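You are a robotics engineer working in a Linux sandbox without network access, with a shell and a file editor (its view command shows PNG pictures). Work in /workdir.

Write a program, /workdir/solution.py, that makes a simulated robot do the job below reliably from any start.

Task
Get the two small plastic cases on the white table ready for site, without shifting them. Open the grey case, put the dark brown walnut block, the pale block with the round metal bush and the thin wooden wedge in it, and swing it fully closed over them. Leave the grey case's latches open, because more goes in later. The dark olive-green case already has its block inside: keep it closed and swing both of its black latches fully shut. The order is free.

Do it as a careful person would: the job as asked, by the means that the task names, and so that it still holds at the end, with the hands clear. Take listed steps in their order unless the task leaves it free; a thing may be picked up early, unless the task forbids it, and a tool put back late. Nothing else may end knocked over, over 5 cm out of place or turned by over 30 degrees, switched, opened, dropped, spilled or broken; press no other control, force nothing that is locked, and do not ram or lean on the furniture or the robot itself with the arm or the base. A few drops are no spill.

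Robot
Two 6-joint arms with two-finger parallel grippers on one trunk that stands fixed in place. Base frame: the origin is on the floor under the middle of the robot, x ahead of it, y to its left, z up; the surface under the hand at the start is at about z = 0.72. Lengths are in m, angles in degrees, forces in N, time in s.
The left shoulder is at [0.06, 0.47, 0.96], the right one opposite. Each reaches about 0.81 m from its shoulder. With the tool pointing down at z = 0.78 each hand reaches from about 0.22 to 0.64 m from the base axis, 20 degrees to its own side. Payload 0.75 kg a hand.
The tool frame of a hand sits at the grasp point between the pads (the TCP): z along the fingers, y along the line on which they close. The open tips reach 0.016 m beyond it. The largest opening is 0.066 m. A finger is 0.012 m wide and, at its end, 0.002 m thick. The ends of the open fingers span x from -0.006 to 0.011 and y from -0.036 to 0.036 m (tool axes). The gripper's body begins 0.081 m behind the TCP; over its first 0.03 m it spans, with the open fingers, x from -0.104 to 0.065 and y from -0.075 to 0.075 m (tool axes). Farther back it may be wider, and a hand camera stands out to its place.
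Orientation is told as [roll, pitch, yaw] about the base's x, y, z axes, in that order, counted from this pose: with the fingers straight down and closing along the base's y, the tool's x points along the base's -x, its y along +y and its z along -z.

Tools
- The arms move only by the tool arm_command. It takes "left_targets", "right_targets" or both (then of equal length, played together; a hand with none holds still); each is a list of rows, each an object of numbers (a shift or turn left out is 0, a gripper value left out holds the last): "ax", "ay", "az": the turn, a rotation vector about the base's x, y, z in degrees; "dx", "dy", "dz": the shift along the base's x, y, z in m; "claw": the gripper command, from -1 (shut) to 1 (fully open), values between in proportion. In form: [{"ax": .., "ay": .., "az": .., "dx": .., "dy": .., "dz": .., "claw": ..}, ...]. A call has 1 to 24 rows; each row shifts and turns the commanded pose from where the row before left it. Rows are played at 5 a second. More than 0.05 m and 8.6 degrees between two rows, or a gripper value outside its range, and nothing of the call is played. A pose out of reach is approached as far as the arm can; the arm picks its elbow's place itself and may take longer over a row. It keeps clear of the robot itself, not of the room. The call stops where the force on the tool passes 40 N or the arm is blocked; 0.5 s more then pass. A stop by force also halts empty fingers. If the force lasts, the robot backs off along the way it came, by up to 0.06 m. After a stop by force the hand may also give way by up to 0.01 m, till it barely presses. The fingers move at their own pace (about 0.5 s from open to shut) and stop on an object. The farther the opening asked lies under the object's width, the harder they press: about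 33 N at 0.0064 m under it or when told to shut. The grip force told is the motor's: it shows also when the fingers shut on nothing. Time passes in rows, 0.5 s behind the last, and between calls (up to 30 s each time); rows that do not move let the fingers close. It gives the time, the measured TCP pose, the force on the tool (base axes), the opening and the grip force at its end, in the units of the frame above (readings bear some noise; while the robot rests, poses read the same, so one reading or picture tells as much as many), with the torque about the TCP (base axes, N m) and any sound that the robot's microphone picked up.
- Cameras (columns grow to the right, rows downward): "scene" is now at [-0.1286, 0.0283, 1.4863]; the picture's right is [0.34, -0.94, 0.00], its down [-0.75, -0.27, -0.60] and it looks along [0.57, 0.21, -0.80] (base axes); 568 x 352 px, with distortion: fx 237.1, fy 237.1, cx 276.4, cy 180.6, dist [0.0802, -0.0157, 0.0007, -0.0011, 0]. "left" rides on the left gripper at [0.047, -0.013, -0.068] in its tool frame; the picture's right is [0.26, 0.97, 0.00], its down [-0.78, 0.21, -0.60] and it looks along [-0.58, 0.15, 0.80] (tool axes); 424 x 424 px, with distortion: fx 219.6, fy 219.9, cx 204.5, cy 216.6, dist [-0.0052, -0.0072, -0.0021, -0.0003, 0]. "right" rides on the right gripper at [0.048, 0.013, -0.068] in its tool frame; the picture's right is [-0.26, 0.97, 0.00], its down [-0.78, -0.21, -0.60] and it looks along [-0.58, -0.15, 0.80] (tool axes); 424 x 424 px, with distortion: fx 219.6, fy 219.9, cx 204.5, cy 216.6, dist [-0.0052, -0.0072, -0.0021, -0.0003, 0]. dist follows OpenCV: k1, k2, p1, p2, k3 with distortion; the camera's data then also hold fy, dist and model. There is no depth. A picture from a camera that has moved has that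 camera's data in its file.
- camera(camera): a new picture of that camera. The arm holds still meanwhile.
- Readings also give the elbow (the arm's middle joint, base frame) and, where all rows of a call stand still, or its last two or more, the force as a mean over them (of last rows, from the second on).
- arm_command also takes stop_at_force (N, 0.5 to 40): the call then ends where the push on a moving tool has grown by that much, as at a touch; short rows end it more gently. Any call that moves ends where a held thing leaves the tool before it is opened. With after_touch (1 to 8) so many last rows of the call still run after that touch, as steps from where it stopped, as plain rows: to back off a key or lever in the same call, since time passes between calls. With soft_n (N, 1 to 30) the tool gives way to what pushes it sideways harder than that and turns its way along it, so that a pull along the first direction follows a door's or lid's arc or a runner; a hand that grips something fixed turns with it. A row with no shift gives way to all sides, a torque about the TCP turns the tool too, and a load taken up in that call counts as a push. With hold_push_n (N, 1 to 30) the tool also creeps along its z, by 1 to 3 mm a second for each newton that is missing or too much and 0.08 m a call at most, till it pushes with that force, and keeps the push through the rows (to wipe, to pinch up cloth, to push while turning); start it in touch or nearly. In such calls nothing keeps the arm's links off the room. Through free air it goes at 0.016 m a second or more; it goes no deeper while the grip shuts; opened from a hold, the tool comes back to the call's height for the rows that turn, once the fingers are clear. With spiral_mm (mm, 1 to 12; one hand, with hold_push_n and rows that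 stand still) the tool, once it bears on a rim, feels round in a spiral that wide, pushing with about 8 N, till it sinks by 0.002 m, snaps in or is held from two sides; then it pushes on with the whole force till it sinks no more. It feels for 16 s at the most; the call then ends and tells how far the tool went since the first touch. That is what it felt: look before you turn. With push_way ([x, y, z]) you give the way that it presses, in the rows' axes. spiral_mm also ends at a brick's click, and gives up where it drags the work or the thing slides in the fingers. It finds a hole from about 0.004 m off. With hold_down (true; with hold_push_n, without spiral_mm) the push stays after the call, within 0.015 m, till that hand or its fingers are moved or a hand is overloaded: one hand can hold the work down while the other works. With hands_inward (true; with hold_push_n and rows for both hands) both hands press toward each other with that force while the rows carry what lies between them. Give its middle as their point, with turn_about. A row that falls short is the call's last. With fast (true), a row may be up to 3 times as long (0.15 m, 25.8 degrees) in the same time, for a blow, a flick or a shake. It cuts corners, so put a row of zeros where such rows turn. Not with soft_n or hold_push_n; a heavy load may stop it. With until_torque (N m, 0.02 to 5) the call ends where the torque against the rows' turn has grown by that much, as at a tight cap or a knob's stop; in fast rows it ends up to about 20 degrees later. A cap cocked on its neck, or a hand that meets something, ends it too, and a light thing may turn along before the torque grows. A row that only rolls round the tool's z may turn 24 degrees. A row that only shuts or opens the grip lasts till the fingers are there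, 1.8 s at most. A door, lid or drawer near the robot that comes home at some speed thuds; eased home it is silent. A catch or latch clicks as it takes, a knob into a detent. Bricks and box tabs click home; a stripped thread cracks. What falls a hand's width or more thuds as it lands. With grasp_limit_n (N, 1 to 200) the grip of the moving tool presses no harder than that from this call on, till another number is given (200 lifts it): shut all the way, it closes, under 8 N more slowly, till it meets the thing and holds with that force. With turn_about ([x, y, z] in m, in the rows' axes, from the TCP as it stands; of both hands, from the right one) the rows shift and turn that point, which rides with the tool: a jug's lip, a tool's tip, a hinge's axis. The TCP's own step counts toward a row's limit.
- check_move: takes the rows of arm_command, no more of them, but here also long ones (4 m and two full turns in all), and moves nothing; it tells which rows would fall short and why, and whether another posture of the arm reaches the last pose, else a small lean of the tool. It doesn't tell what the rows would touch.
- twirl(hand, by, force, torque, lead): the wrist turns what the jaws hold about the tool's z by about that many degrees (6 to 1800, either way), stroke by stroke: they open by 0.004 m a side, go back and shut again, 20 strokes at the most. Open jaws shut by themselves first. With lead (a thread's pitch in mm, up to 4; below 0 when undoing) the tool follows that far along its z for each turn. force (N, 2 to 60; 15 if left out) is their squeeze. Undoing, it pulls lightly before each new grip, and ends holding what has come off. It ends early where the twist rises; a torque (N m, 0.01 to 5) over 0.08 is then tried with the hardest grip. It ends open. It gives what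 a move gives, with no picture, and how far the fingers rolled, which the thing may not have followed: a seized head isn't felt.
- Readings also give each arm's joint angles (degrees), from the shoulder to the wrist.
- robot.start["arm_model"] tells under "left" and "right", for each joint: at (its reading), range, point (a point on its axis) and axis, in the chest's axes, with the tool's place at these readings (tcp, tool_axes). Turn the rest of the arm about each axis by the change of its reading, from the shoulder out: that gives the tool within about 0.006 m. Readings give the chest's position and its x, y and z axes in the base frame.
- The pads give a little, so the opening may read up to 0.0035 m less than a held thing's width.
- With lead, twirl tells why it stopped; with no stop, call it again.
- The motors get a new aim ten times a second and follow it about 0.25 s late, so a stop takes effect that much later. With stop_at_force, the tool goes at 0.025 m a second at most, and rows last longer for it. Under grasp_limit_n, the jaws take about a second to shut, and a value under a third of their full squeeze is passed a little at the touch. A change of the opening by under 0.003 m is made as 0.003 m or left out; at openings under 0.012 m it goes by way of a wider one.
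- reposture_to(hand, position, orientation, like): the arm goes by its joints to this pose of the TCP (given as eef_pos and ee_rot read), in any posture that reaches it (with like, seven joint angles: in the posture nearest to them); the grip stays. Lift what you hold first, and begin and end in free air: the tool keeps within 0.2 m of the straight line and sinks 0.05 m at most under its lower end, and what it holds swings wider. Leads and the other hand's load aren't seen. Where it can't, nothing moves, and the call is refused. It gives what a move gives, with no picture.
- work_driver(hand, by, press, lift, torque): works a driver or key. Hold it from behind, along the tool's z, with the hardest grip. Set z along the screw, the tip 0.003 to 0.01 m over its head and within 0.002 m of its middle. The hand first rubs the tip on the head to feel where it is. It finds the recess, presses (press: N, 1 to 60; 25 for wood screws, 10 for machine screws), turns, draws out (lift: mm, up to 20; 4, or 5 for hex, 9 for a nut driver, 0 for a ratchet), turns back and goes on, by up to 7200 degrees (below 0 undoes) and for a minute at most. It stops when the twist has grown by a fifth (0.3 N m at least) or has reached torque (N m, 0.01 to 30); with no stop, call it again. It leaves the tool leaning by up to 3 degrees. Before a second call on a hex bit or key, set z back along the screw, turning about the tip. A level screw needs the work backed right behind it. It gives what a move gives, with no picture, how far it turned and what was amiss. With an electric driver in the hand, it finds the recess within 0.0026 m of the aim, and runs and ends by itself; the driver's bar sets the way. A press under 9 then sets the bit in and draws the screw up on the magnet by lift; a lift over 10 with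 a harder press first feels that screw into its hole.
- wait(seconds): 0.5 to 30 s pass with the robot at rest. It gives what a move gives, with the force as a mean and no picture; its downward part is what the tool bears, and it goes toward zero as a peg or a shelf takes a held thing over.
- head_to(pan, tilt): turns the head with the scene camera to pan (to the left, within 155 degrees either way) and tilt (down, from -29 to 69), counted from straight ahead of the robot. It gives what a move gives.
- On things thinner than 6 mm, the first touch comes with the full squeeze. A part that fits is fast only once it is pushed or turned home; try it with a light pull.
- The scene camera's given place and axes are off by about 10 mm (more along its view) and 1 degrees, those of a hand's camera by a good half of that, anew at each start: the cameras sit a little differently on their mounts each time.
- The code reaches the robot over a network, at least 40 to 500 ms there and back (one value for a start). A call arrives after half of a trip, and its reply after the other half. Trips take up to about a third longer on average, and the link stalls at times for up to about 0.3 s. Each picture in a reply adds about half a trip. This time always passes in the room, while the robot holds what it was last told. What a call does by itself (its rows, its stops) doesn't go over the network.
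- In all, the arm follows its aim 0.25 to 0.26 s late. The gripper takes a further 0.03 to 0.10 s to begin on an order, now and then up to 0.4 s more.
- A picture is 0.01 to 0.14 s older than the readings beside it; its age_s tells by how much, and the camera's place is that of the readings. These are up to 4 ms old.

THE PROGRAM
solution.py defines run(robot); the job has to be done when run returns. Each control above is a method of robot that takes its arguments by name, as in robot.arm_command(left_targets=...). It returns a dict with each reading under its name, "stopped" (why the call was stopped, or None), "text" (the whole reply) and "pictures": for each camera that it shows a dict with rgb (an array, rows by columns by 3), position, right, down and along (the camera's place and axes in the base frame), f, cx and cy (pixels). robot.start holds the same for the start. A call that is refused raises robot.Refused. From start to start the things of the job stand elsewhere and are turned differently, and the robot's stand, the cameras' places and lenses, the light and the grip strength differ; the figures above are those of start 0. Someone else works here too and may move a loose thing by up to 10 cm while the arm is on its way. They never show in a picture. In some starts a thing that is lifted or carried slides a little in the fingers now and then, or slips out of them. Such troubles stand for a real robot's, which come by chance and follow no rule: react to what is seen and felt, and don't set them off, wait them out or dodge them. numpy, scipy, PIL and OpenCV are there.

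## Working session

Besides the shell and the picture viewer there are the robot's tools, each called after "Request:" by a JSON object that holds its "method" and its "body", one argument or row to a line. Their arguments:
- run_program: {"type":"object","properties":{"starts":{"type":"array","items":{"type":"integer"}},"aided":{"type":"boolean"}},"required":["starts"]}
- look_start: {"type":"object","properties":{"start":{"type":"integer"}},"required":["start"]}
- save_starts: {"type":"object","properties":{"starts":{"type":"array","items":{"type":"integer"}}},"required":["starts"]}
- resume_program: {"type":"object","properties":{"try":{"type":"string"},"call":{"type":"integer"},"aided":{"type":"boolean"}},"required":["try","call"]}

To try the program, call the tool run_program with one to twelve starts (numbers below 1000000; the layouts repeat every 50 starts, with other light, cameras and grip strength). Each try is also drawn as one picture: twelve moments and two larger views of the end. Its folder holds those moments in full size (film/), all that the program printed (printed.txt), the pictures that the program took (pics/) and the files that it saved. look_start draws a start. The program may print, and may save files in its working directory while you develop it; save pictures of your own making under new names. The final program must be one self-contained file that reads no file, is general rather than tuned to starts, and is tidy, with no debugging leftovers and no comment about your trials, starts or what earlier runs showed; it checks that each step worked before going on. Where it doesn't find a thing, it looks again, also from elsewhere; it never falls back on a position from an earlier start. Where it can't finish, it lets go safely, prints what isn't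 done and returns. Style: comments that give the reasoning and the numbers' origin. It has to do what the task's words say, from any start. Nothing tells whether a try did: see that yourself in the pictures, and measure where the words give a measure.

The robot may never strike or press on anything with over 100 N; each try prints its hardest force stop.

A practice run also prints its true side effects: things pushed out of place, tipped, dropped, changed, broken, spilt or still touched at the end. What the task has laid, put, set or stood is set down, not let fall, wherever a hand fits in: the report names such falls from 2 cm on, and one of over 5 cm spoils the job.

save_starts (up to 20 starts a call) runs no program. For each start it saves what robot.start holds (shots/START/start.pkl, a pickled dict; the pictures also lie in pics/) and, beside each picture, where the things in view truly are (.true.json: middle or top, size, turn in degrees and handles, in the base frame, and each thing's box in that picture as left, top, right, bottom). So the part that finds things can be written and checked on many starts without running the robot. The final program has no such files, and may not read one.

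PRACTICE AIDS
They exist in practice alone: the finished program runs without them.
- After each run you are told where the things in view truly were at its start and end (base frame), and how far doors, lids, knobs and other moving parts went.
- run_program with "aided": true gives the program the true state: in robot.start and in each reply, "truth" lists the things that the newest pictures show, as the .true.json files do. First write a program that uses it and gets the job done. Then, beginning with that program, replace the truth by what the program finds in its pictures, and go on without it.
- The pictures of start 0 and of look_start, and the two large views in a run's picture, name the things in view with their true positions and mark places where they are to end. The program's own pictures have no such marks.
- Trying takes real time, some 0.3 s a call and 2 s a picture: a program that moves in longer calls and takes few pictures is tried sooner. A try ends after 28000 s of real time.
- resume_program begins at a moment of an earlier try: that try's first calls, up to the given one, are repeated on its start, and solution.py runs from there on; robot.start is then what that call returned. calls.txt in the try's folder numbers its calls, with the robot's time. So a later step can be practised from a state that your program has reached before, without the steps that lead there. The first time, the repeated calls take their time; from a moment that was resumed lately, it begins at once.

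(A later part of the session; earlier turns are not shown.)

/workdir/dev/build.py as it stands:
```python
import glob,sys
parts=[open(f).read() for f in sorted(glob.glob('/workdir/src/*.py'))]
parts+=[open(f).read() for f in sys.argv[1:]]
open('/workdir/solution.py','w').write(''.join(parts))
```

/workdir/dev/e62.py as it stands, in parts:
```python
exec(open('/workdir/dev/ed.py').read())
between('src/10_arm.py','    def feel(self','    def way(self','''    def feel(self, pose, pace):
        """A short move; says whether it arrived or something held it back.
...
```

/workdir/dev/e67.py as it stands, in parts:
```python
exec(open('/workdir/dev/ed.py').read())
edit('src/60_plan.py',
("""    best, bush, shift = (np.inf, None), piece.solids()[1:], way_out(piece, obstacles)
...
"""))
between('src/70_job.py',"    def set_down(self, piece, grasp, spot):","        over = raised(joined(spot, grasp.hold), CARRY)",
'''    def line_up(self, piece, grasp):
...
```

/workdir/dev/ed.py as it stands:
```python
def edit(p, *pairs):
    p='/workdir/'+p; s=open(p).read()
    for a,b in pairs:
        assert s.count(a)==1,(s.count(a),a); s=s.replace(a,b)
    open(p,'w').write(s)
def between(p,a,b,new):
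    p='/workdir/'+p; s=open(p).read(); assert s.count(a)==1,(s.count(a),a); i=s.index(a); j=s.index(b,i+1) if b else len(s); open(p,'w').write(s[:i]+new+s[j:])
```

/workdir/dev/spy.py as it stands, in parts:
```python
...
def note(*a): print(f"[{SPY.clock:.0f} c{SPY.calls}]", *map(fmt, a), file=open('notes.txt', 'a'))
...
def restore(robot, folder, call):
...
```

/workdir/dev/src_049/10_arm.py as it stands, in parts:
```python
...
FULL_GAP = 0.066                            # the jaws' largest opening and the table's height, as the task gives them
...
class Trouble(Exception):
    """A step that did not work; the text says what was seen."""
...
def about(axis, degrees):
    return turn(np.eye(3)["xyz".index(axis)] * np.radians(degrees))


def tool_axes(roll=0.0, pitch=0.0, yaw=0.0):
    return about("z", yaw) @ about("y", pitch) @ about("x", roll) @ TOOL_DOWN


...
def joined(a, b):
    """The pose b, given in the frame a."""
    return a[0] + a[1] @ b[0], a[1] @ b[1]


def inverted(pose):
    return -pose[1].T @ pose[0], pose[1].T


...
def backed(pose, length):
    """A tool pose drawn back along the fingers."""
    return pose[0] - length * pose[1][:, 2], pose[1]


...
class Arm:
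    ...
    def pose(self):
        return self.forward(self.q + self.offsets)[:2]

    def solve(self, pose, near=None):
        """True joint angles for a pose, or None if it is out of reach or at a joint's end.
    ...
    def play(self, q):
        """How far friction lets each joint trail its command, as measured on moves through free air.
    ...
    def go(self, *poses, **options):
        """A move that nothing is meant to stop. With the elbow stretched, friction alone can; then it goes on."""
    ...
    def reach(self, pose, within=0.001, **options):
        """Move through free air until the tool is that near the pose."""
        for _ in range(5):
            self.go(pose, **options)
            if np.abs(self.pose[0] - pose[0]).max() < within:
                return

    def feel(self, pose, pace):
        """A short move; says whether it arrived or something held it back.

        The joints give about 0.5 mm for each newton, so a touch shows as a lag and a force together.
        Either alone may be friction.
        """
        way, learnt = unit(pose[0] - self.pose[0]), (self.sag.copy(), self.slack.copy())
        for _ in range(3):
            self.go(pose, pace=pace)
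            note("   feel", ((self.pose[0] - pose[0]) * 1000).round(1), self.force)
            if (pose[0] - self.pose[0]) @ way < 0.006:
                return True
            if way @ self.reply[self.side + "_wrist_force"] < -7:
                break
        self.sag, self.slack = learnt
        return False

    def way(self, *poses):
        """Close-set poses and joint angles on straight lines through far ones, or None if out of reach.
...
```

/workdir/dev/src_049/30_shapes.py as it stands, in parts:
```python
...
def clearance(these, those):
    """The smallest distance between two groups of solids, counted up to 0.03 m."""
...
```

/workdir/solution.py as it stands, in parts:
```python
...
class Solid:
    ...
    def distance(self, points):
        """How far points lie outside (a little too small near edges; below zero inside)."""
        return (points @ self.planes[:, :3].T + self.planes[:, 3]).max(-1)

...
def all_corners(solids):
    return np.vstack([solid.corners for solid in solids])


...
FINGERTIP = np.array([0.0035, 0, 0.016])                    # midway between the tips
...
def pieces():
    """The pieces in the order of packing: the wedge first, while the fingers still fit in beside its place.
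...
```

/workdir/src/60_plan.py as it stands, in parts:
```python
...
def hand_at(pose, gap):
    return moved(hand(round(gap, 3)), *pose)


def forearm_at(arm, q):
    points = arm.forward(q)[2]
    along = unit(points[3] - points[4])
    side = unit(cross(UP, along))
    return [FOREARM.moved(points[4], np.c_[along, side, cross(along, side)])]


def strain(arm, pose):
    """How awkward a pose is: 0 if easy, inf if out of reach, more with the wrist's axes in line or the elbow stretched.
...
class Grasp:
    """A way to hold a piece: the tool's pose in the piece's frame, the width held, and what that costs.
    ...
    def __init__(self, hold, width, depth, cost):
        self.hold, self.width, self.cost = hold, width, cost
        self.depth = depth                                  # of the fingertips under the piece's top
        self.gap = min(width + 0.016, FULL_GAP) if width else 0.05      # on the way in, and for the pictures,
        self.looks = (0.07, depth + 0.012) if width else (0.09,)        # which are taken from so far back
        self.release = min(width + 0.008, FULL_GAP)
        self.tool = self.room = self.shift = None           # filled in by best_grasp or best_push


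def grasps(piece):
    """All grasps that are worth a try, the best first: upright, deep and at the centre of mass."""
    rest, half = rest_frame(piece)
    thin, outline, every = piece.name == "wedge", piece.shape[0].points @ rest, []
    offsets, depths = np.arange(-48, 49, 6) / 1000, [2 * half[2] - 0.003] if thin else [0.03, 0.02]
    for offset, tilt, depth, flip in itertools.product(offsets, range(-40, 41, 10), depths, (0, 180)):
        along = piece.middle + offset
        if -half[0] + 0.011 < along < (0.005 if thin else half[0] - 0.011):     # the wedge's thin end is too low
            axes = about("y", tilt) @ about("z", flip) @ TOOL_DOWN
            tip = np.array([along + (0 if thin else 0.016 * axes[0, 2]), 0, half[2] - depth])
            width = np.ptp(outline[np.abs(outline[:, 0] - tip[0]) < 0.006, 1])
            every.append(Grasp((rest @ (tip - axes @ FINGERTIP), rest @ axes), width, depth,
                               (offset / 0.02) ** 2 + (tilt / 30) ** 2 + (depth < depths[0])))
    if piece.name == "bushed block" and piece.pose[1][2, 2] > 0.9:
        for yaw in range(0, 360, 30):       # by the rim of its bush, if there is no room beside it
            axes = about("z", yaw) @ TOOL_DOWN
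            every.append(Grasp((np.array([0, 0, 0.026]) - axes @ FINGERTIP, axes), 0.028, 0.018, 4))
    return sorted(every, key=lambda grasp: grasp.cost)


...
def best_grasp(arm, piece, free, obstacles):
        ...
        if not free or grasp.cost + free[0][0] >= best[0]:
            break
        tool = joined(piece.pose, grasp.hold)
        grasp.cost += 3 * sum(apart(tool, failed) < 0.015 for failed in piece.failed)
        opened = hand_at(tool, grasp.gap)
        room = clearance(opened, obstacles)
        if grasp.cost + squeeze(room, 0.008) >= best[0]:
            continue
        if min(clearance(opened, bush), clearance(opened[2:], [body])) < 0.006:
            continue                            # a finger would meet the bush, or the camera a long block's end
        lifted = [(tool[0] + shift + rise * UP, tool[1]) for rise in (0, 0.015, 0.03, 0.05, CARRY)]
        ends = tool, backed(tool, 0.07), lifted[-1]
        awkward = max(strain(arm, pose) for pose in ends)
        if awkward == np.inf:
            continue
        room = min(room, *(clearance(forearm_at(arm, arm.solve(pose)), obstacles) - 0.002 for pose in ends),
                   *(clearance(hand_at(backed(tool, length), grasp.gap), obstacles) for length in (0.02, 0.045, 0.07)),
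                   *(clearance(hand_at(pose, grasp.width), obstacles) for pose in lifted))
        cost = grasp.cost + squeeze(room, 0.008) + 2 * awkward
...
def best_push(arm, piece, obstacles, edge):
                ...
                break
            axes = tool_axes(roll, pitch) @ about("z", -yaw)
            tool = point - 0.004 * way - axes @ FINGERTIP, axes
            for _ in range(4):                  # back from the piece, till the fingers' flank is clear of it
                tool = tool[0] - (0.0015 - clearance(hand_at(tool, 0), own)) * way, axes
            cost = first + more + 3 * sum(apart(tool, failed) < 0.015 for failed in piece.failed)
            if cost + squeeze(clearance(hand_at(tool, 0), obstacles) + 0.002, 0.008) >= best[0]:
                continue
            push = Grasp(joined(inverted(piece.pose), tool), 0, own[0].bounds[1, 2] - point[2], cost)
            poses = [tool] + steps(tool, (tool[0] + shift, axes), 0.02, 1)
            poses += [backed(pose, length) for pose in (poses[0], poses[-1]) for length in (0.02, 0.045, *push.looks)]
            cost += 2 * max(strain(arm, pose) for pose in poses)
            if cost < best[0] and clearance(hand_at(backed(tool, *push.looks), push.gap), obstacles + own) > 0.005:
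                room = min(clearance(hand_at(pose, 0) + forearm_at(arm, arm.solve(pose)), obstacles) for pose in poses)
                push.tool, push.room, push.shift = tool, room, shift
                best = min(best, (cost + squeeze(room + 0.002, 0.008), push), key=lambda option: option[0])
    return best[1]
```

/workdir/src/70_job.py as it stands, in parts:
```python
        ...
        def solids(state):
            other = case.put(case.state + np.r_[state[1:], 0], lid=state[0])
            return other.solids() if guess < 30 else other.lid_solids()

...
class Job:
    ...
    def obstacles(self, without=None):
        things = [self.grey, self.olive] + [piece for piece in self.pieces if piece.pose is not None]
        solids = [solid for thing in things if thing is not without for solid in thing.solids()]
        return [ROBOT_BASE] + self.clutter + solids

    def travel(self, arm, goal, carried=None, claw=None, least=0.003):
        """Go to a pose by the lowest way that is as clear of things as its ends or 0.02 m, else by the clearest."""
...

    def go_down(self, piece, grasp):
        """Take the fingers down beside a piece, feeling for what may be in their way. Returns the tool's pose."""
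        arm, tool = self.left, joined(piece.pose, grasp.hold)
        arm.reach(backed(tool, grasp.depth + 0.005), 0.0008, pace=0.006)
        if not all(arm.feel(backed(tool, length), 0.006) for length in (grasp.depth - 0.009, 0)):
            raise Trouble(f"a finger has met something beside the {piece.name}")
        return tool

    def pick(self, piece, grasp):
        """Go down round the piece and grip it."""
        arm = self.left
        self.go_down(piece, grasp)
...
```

```bash
cd /workdir && cat > dev/x6.py <<'EOF'

def main(robot):
    job = restore(robot, '054_start3025', 148); arm = job.left
    rng = np.random.default_rng(1); depth = 0.03
    res = {k: [] for k in 'ABCD'}
    def side(tool): return (arm.pose[0] - tool[0]) @ tool[1][:, 1]
    n = 0
    while n < 22:
        tool = (np.array([rng.uniform(0.30, 0.46), rng.uniform(0.12, 0.44), 0.86]), tool_axes(0, 0, rng.uniform(-180, 180)) @ about('y', rng.choice([-20, -10, 0, 10, 20])))
        if max(strain(arm, tool), strain(arm, backed(tool, 0.07))) > 1: continue
        if clearance(hand_at(tool, FULL_GAP) + forearm_at(arm, arm.solve(tool)), job.obstacles()) < 0.02: continue
        try:
            for k in rng.permutation(list(res)):
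                job.travel(arm, backed(tool, 0.11), claw=FULL_GAP, least=0.01); arm.slack[:] = 0
                for length in (0.07, depth + 0.012): arm.reach(backed(tool, length), 0.002, pace=0.015)
                tool2 = (tool[0] + np.r_[rng.normal(0, 0.0005, 2), 0], tool[1]); c0 = SPY.calls
                if k == 'A':
                    arm.reach(backed(tool2, depth + 0.005), 0.0008, pace=0.006)
                elif k == 'B':
                    for _ in range(3):
                        for above in (0.009, 0.006, 0.003): arm.go(backed(tool2, depth + above), pace=0.006)
                        if abs(side(tool2)) < 0.001: break
                        arm.go(backed(tool2, depth + 0.014), pace=0.006)
                elif k == 'C':
                    for _ in range(6):
                        arm.go(backed(tool2, depth + 0.004), pace=0.006)
                        if abs(side(tool2)) < 0.0007: break
                else:
                    for _ in range(4):
                        arm.go(backed(tool2, depth + 0.003), pace=0.006)
                        if abs(side(tool2)) < 0.001: break
                        arm.go(backed(tool2, depth + 0.012), pace=0.006)
                e0 = side(tool2); c = SPY.calls - c0
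                arm.go(backed(tool2, depth - (0.009 if k == 'A' else 0.005)), pace=0.006); e1 = side(tool2); lag = -(arm.pose[0] - backed(tool2, depth - (0.009 if k == 'A' else 0.005))[0]) @ tool[1][:, 2]
                res[k].append((e0 * 1000, e1 * 1000, c, lag * 1000))
            n += 1
        except Trouble as t:
            note('trouble', t)
    for k, r in res.items():
        r = np.array(r); print(k, len(r), 'rms e0', r[:, 0].std().round(2), 'e1', np.sqrt((r[:, 1] ** 2).mean()).round(2), 'worst', np.sort(np.abs(r[:, 1]))[-4:].round(1), 'calls', r[:, 2].mean().round(1), 'lag', r[:, 3].min().round(1), r[:, 3].max().round(1))
EOF
python3 dev/build.py dev/spy.py dev/x6.py
```

```text
(no output)
```

Request:
{"method": "resume_program", "body": {
  "try": "054_start3025",
  "call": 148
}}

```text
start 3025: the program ran to its end; ended at 1127 s after 593 calls; force stops 0; side effects: jig case lid was changed; picture: runs/056_start3025/film.png
truly, at the start (base frame, m): rough walnut block middle [0.403, 0.405, 0.74], turned -134.0 degrees; bushed block middle [0.3, 0.225, 0.74], turned 91.0 degrees; left latch middle [0.374, -0.02, 0.804], turned to 70.0 degrees (shut 0.0, open 70.0); right latch middle [0.374, -0.161, 0.804], turned to 70.0 degrees (shut 0.0, open 70.0); oak wedge middle [0.3, 0.09, 0.729], turned 90.0 degrees; hinge jig case lid middle [0.548, -0.09, 0.854], turned to -0.0 degrees (shut 0.0, open 105.0); right latch middle [0.364, 0.133, 0.765], turned to 70.0 degrees (shut 0.0, open 70.0); brass bush middle [0.3, 0.225, 0.765], slid to 0.0 (shut 0.0, open 0.016); left latch middle [0.363, 0.274, 0.765], turned to 70.0 degrees (shut 0.0, open 70.0); pull jig case lid middle [0.537, 0.205, 0.815], turned to -0.0 degrees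 (shut 0.0, open 105.0); hinge jig case middle [0.529, -0.09, 0.776], turned -90.0 degrees; shop rag middle [0.468, 0.151, 0.721], its own corners [[0.614, 0.04, 0.721], [0.572, 0.295, 0.721], [0.332, 0.26, 0.721], [0.373, 0.004, 0.721]], 100% lying open; pull jig case middle [0.519, 0.205, 0.757], turned -90.0 degrees
truly, at the end (base frame, m): rough walnut block middle [0.403, 0.405, 0.74], turned -134.0 degrees; pull jig case inside top [0.54, 0.205, 0.726], turned -89.0 degrees; bushed block middle [0.464, 0.224, 0.747], turned 1.0 degrees; left latch middle [0.401, -0.02, 0.825], turned to 0.1 degrees (shut 0.0, open 70.0); right latch middle [0.401, -0.161, 0.824], turned to 0.0 degrees (shut 0.0, open 70.0); oak wedge middle [0.538, 0.17, 0.735], turned 1.0 degrees; right latch middle [0.365, 0.133, 0.765], turned to 70.0 degrees (shut 0.0, open 70.0); left latch middle [0.364, 0.274, 0.765], turned to 70.0 degrees (shut 0.0, open 70.0); brass bush middle [0.464, 0.224, 0.771], slid to 0.0 (shut 0.0, open 0.016); shop rag middle [0.468, 0.151, 0.721], its own corners [[0.613, 0.04, 0.721], [0.572, 0.295, 0.721], [0.332, 0.26, 0.721], [0.373, 0.004, 0.721]], 100% lying open; pull jig case middle [0.519, 0.205, 0.757], turned -89.0 degrees; hinge jig case lid middle [0.548, -0.09, 0.854], turned to -0.0 degrees (shut 0.0, open 105.0); hinge jig case middle [0.529, -0.09, 0.776], turned -90.0 degrees; pull jig case lid middle [0.684, 0.206, 0.941], turned to 82.1 degrees (shut 0.0, open 105.0); nut driver middle [0.335, 0.579, 0.853], turned 90.0 degrees
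truly, parts that move: left latch turns from 0 (shut) to 70 (open) degrees: 70 at the start, 0.1 to 70 on the way, 0.1 at the end; right latch turns from 0 (shut) to 70 (open) degrees: 70 at the start, 0 to 70 on the way, 0 at the end; hinge jig case lid turns from 0 (shut) to 105 (open) degrees: -0 at the start, -0 to -0 on the way, -0 at the end; right latch turns from 0 (shut) to 70 (open) degrees: 70 at the start, 70 to 70 on the way, 70 at the end; brass bush slides from 0 (shut) to 16 (open) mm: 0 at the start, 0 to 0 on the way, 0 at the end; left latch turns from 0 (shut) to 70 (open) degrees: 70 at the start, 70 to 70 on the way, 70 at the end; pull jig case lid turns from 0 (shut) to 105 (open) degrees: -0 at the start, -0 to 82.1 on the way, 82.1 at the end; right latch turns from 0 (shut) to 70 (open) degrees: 70 at the start, 70 to 70 on the way, 70 at the end
A 22 rms e0 0.52 e1 0.54 worst [0.8 0.8 0.9 1.2] calls 2.2 lag -1.7 1.8
B 22 rms e0 0.47 e1 0.58 worst [0.7 1.1 1.1 1.5] calls 3.7 lag -2.4 1.1
C 22 rms e0 0.47 e1 0.57 worst [0.6 0.7 1.1 1.7] calls 1.6 lag -1.5 1.4
D 22 rms e0 0.43 e1 0.83 worst [1.  1.2 1.3 2.8] calls 1.3 lag -1.3 0.7
cpu 6
```

```bash
cd /workdir && cp dev/final_051.py solution.py; grep -c trouble runs/055*/notes.txt
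```

```text
grep: runs/055*/notes.txt: No such file or directory
```

```bash
cd /workdir && python3 - <<'EOF'
s=open('dev/x6.py').read()
s=s.replace("'054_start3025', 148","'054_start3025', 177")
s=s.replace("(np.array([rng.uniform(0.30, 0.46), rng.uniform(0.12, 0.44), 0.86]), tool_axes(0, 0, rng.uniform(-180, 180)) @ about('y', rng.choice([-20, -10, 0, 10, 20])))","(np.array([rng.uniform(0.36, 0.42), rng.uniform(0.39, 0.43), 0.76]), tool_axes(0, 20, rng.uniform(-140, -100)))")
s=s.replace("< 0.02: continue","< 0.012: continue").replace("n < 22","n < 18")
open('dev/x7.py','w').write(s)
EOF
python3 dev/build.py dev/spy.py dev/x7.py
```

```text
(no output)
```

Request:
{"method": "resume_program", "body": {
  "try": "054_start3025",
  "call": 177
}}

```text
start 3025: the program ran to its end; ended at 945 s after 496 calls; force stops 0; side effects: jig case lid was changed; picture: runs/057_start3025/film.png
truly, at the start (base frame, m): rough walnut block middle [0.403, 0.405, 0.74], turned -134.0 degrees; bushed block middle [0.3, 0.225, 0.74], turned 91.0 degrees; left latch middle [0.374, -0.02, 0.804], turned to 70.0 degrees (shut 0.0, open 70.0); right latch middle [0.374, -0.161, 0.804], turned to 70.0 degrees (shut 0.0, open 70.0); oak wedge middle [0.3, 0.09, 0.729], turned 90.0 degrees; hinge jig case lid middle [0.548, -0.09, 0.854], turned to -0.0 degrees (shut 0.0, open 105.0); right latch middle [0.364, 0.133, 0.765], turned to 70.0 degrees (shut 0.0, open 70.0); brass bush middle [0.3, 0.225, 0.765], slid to 0.0 (shut 0.0, open 0.016); left latch middle [0.363, 0.274, 0.765], turned to 70.0 degrees (shut 0.0, open 70.0); pull jig case lid middle [0.537, 0.205, 0.815], turned to -0.0 degrees (shut 0.0, open 105.0); hinge jig case middle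 [0.529, -0.09, 0.776], turned -90.0 degrees; shop rag middle [0.468, 0.151, 0.721], its own corners [[0.614, 0.04, 0.721], [0.572, 0.295, 0.721], [0.332, 0.26, 0.721], [0.373, 0.004, 0.721]], 100% lying open; pull jig case middle [0.519, 0.205, 0.757], turned -90.0 degrees
truly, at the end (base frame, m): rough walnut block middle [0.584, 0.225, 0.746], turned -180.0 degrees; pull jig case inside top [0.54, 0.205, 0.726], turned -89.0 degrees; bushed block middle [0.464, 0.224, 0.747], turned 1.0 degrees; left latch middle [0.401, -0.02, 0.825], turned to 0.1 degrees (shut 0.0, open 70.0); right latch middle [0.401, -0.161, 0.824], turned to 0.0 degrees (shut 0.0, open 70.0); oak wedge middle [0.538, 0.17, 0.735], turned 1.0 degrees; left latch middle [0.364, 0.274, 0.766], turned to 70.0 degrees (shut 0.0, open 70.0); brass bush middle [0.464, 0.224, 0.771], slid to 0.0 (shut 0.0, open 0.016); nut driver middle [0.335, 0.579, 0.853], turned 90.0 degrees; pull jig case middle [0.519, 0.205, 0.757], turned -89.0 degrees; plywood strip middle [0.595, 0.567, 0.729], turned 93.0 degrees; plywood strip middle [0.583, 0.593, 0.765], turned 95.0 degrees; screwdriver middle [0.453, 0.712, 0.74], turned 90.0 degrees; plywood strip middle [0.589, 0.597, 0.747], turned 94.0 degrees; shop rag middle [0.468, 0.151, 0.721], its own corners [[0.613, 0.04, 0.721], [0.572, 0.295, 0.721], [0.332, 0.26, 0.721], [0.373, 0.004, 0.721]], 100% lying open; right latch middle [0.365, 0.133, 0.766], turned to 70.0 degrees (shut 0.0, open 70.0)
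truly, parts that move: left latch turns from 0 (shut) to 70 (open) degrees: 70 at the start, 0.1 to 70 on the way, 0.1 at the end; right latch turns from 0 (shut) to 70 (open) degrees: 70 at the start, 0 to 70 on the way, 0 at the end; hinge jig case lid turns from 0 (shut) to 105 (open) degrees: -0 at the start, -0 to -0 on the way, -0 at the end; right latch turns from 0 (shut) to 70 (open) degrees: 70 at the start, 70 to 70 on the way, 70 at the end; brass bush slides from 0 (shut) to 16 (open) mm: 0 at the start, 0 to 0 on the way, 0 at the end; left latch turns from 0 (shut) to 70 (open) degrees: 70 at the start, 70 to 70 on the way, 70 at the end; pull jig case lid turns from 0 (shut) to 105 (open) degrees: -0 at the start, -0 to 82.1 on the way, 82.1 at the end; left latch turns from 0 (shut) to 70 (open) degrees: 70 at the start, 70 to 70 on the way, 70 at the end
A 18 rms e0 0.64 e1 1.18 worst [1.3 1.6 1.7 3.1] calls 3.2 lag -1.2 1.6
B 18 rms e0 0.56 e1 1.02 worst [1.3 1.6 1.8 2. ] calls 4.3 lag -1.0 1.3
C 18 rms e0 0.4 e1 0.79 worst [0.8 1.  1.  2.5] calls 1.7 lag -1.5 1.6
D 18 rms e0 0.44 e1 0.73 worst [0.9 1.  1.1 1.3] calls 1.9 lag -1.7 1.2
cpu 4
```

```bash
cd /workdir && cp dev/final_051.py solution.py; ls -d runs/05[5-9]*
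```

```text
runs/056_start3025
runs/057_start3025
```

```bash
cd /workdir && cp -r src dev/src_051 && cat > dev/e68.py <<'EOF'
exec(open('/workdir/dev/ed.py').read())
edit('src/10_arm.py',
('''        """Move through free air until the tool is that near the pose."""''',
 '''        """Move through free air until the tool is that near the pose; within may differ by the tool's axes."""'''),
("""            if np.abs(self.pose[0] - pose[0]).max() < within:
""","""            if np.all(np.abs((self.pose[0] - pose[0]) @ pose[1]) < within):
"""),
("    def feel(self, pose, pace):","    def feel(self, pose, pace, lag=0.006):"),
("@ way < 0.006:","@ way < lag:"))
edit('src/60_plan.py',
("""        self.depth = depth                                  # of the fingertips under the piece's top
""","""        self.depth = depth                                  # how far the fingers go on from the level of its top
"""),
("""            every.append(Grasp((rest @ (tip - axes @ FINGERTIP), rest @ axes), width, depth,
""","""            slant = (depth + 0.006 * abs(axes[0, 2])) / -axes[2, 2]             # a tilted tip's corner is lowest
            every.append(Grasp((rest @ (tip - axes @ FINGERTIP), rest @ axes), width, slant,
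"""),
("""        if min(clearance(opened, bush), clearance(opened[2:], [body])) < 0.006:
            continue                            # a finger would meet the bush, or the camera a long block's end
""","""        if clearance(opened, bush) < 0.006 or body.distance(joined(tool, arm.mount)[0]) < 0.02:
            continue                            # a finger would meet the bush, or a long block's end blind the camera
"""),
("""            push = Grasp(joined(inverted(piece.pose), tool), 0, own[0].bounds[1, 2] - point[2], cost)
""","""            push = Grasp(joined(inverted(piece.pose), tool), 0, (point[2] - own[0].bounds[1, 2]) / axes[2, 2], cost)
"""))
between('src/70_job.py',"    def go_down(self, piece, grasp):","        return tool",
'''    def go_down(self, piece, grasp):
        """Take the fingers down beside a piece, feeling for what may be in their way. Returns the tool's pose.

        Open jaws need to be exact only along their own line; needless corrections would shake up the
        joints' play. The first step is short, so that a tip which lands on the piece presses lightly.
        """
        arm, tool = self.left, joined(piece.pose, grasp.hold)
        arm.reach(backed(tool, grasp.depth + 0.004), (0.002, 0.0007, 0.002) if grasp.width else 0.0008, pace=0.006)
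        if not (arm.feel(backed(tool, grasp.depth - 0.006), 0.006, 0.0035) and arm.feel(tool, 0.006)):
            raise Trouble(f"a finger has met something beside the {piece.name}")
''')
EOF
python3 dev/e68.py && python3 dev/final.py && diff dev/final_051.py solution.py | grep '^>' ; grep -n "def _feel\|feel" dev/*.py | grep -v "^dev/e\|final" | head; python3 - <<'EOF'
import sys; sys.path.insert(0,'/workdir')
import numpy as np, solution as S
cam=(np.array([0.047,-0.013,-0.068]),np.eye(3))
for p in S.pieces():
    p.pose=(np.zeros(3),np.eye(3)); gs=S.grasps(p); body=p.solids()[0]
    ok=[g for g in gs if body.distance(S.joined(g.hold,cam)[0])>=0.02]
    print(p.name,len(gs),len(ok),'least body clearance',round(1000*min(S.clearance(S.hand_at(g.hold,g.gap)[2:],[body]) for g in ok),1),'depths',sorted({round(g.depth*1000) for g in ok}),
      'tip above top at line-up',round(1000*min(S.all_corners(S.hand_at(S.backed(g.hold,g.depth+0.004),g.gap)[:2])[:,2].min()-body.bounds[1,2] for g in ok if g.width>0.029),1))
EOF
```

```text
1833 lines
>         """Move through free air until the tool is that near the pose; within may differ by the tool's axes."""
>             if np.all(np.abs((self.pose[0] - pose[0]) @ pose[1]) < within):
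>     def feel(self, pose, pace, lag=0.006):
>             if (pose[0] - self.pose[0]) @ way < lag:
>         self.depth = depth                                  # how far the fingers go on from the level of its top
>             slant = (depth + 0.006 * abs(axes[0, 2])) / -axes[2, 2]             # a tilted tip's corner is lowest
>             every.append(Grasp((rest @ (tip - axes @ FINGERTIP), rest @ axes), width, slant,
>         if clearance(opened, bush) < 0.006 or body.distance(joined(tool, arm.mount)[0]) < 0.02:
>             continue                            # a finger would meet the bush, or a long block's end blind the camera
>             push = Grasp(joined(inverted(piece.pose), tool), 0, (point[2] - own[0].bounds[1, 2]) / axes[2, 2], cost)
>         """Take the fingers down beside a piece, feeling for what may be in their way. Returns the tool's pose.
> 
>         Open jaws need to be exact only along their own line; needless corrections would shake up the
>         joints' play. The first step is short, so that a tip which lands on the piece presses lightly.
>         """
>         arm.reach(backed(tool, grasp.depth + 0.004), (0.002, 0.0007, 0.002) if grasp.width else 0.0008, pace=0.006)
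>         if not (arm.feel(backed(tool, grasp.depth - 0.006), 0.006, 0.0035) and arm.feel(tool, 0.006)):
dev/digest.py:4:    L=open(d+'/notes.txt').read().split('\n'); print('==',d.split('/')[-1]); out=[]; cur=None; feel=[]; low={}
dev/digest.py:24:        elif r.startswith('feel'):
dev/digest.py:26:            if max(np.abs(v[:3]))>4.2: out.append('feel%s'%v[:3])
wedge 126 126 least body clearance 26.0 depths [15, 16, 18, 21, 25] tip above top at line-up 3.4
bushed block 336 328 least body clearance 15.9 depths [18, 20, 21, 23, 27, 30, 31, 32, 34, 38, 44] tip above top at line-up 3.4
walnut block 612 572 least body clearance 5.8 depths [20, 21, 23, 27, 30, 31, 32, 34, 38, 44] tip above top at line-up 3.4
```

```bash
cd /workdir && wc -l solution.py dev/final_051.py && python3 -m py_compile solution.py && diff dev/final_051.py solution.py; ls runs | tail -5
```

```text
  1832 solution.py
  1827 dev/final_051.py
  3659 total
268c268
<         """Move through free air until the tool is that near the pose."""
---
>         """Move through free air until the tool is that near the pose; within may differ by the tool's axes."""
271c271
<             if np.abs(self.pose[0] - pose[0]).max() < within:
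---
>             if np.all(np.abs((self.pose[0] - pose[0]) @ pose[1]) < within):
274c274
<     def feel(self, pose, pace):
---
>     def feel(self, pose, pace, lag=0.006):
283c283
<             if (pose[0] - self.pose[0]) @ way < 0.006:
---
>             if (pose[0] - self.pose[0]) @ way < lag:
1085c1085
<         self.depth = depth                                  # of the fingertips under the piece's top
---
>         self.depth = depth                                  # how far the fingers go on from the level of its top
1103c1103,1104
<             every.append(Grasp((rest @ (tip - axes @ FINGERTIP), rest @ axes), width, depth,
---
>             slant = (depth + 0.006 * abs(axes[0, 2])) / -axes[2, 2]             # a tilted tip's corner is lowest
>             every.append(Grasp((rest @ (tip - axes @ FINGERTIP), rest @ axes), width, slant,
1192,1193c1193,1194
<         if min(clearance(opened, bush), clearance(opened[2:], [body])) < 0.006:
<             continue                            # a finger would meet the bush, or the camera a long block's end
---
>         if clearance(opened, bush) < 0.006 or body.distance(joined(tool, arm.mount)[0]) < 0.02:
>             continue                            # a finger would meet the bush, or a long block's end blind the camera
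1272c1273
<             push = Grasp(joined(inverted(piece.pose), tool), 0, own[0].bounds[1, 2] - point[2], cost)
---
>             push = Grasp(joined(inverted(piece.pose), tool), 0, (point[2] - own[0].bounds[1, 2]) / axes[2, 2], cost)
1650c1651,1655
<         """Take the fingers down beside a piece, feeling for what may be in their way. Returns the tool's pose."""
---
>         """Take the fingers down beside a piece, feeling for what may be in their way. Returns the tool's pose.
> 
>         Open jaws need to be exact only along their own line; needless corrections would shake up the
>         joints' play. The first step is short, so that a tip which lands on the piece presses lightly.
>         """
1652,1653c1657,1658
<         arm.reach(backed(tool, grasp.depth + 0.005), 0.0008, pace=0.006)
<         if not all(arm.feel(backed(tool, length), 0.006) for length in (grasp.depth - 0.009, 0)):
---
>         arm.reach(backed(tool, grasp.depth + 0.004), (0.002, 0.0007, 0.002) if grasp.width else 0.0008, pace=0.006)
>         if not (arm.feel(backed(tool, grasp.depth - 0.006), 0.006, 0.0035) and arm.feel(tool, 0.006)):
053_start3025
054_start3023
054_start3025
056_start3025
057_start3025
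```

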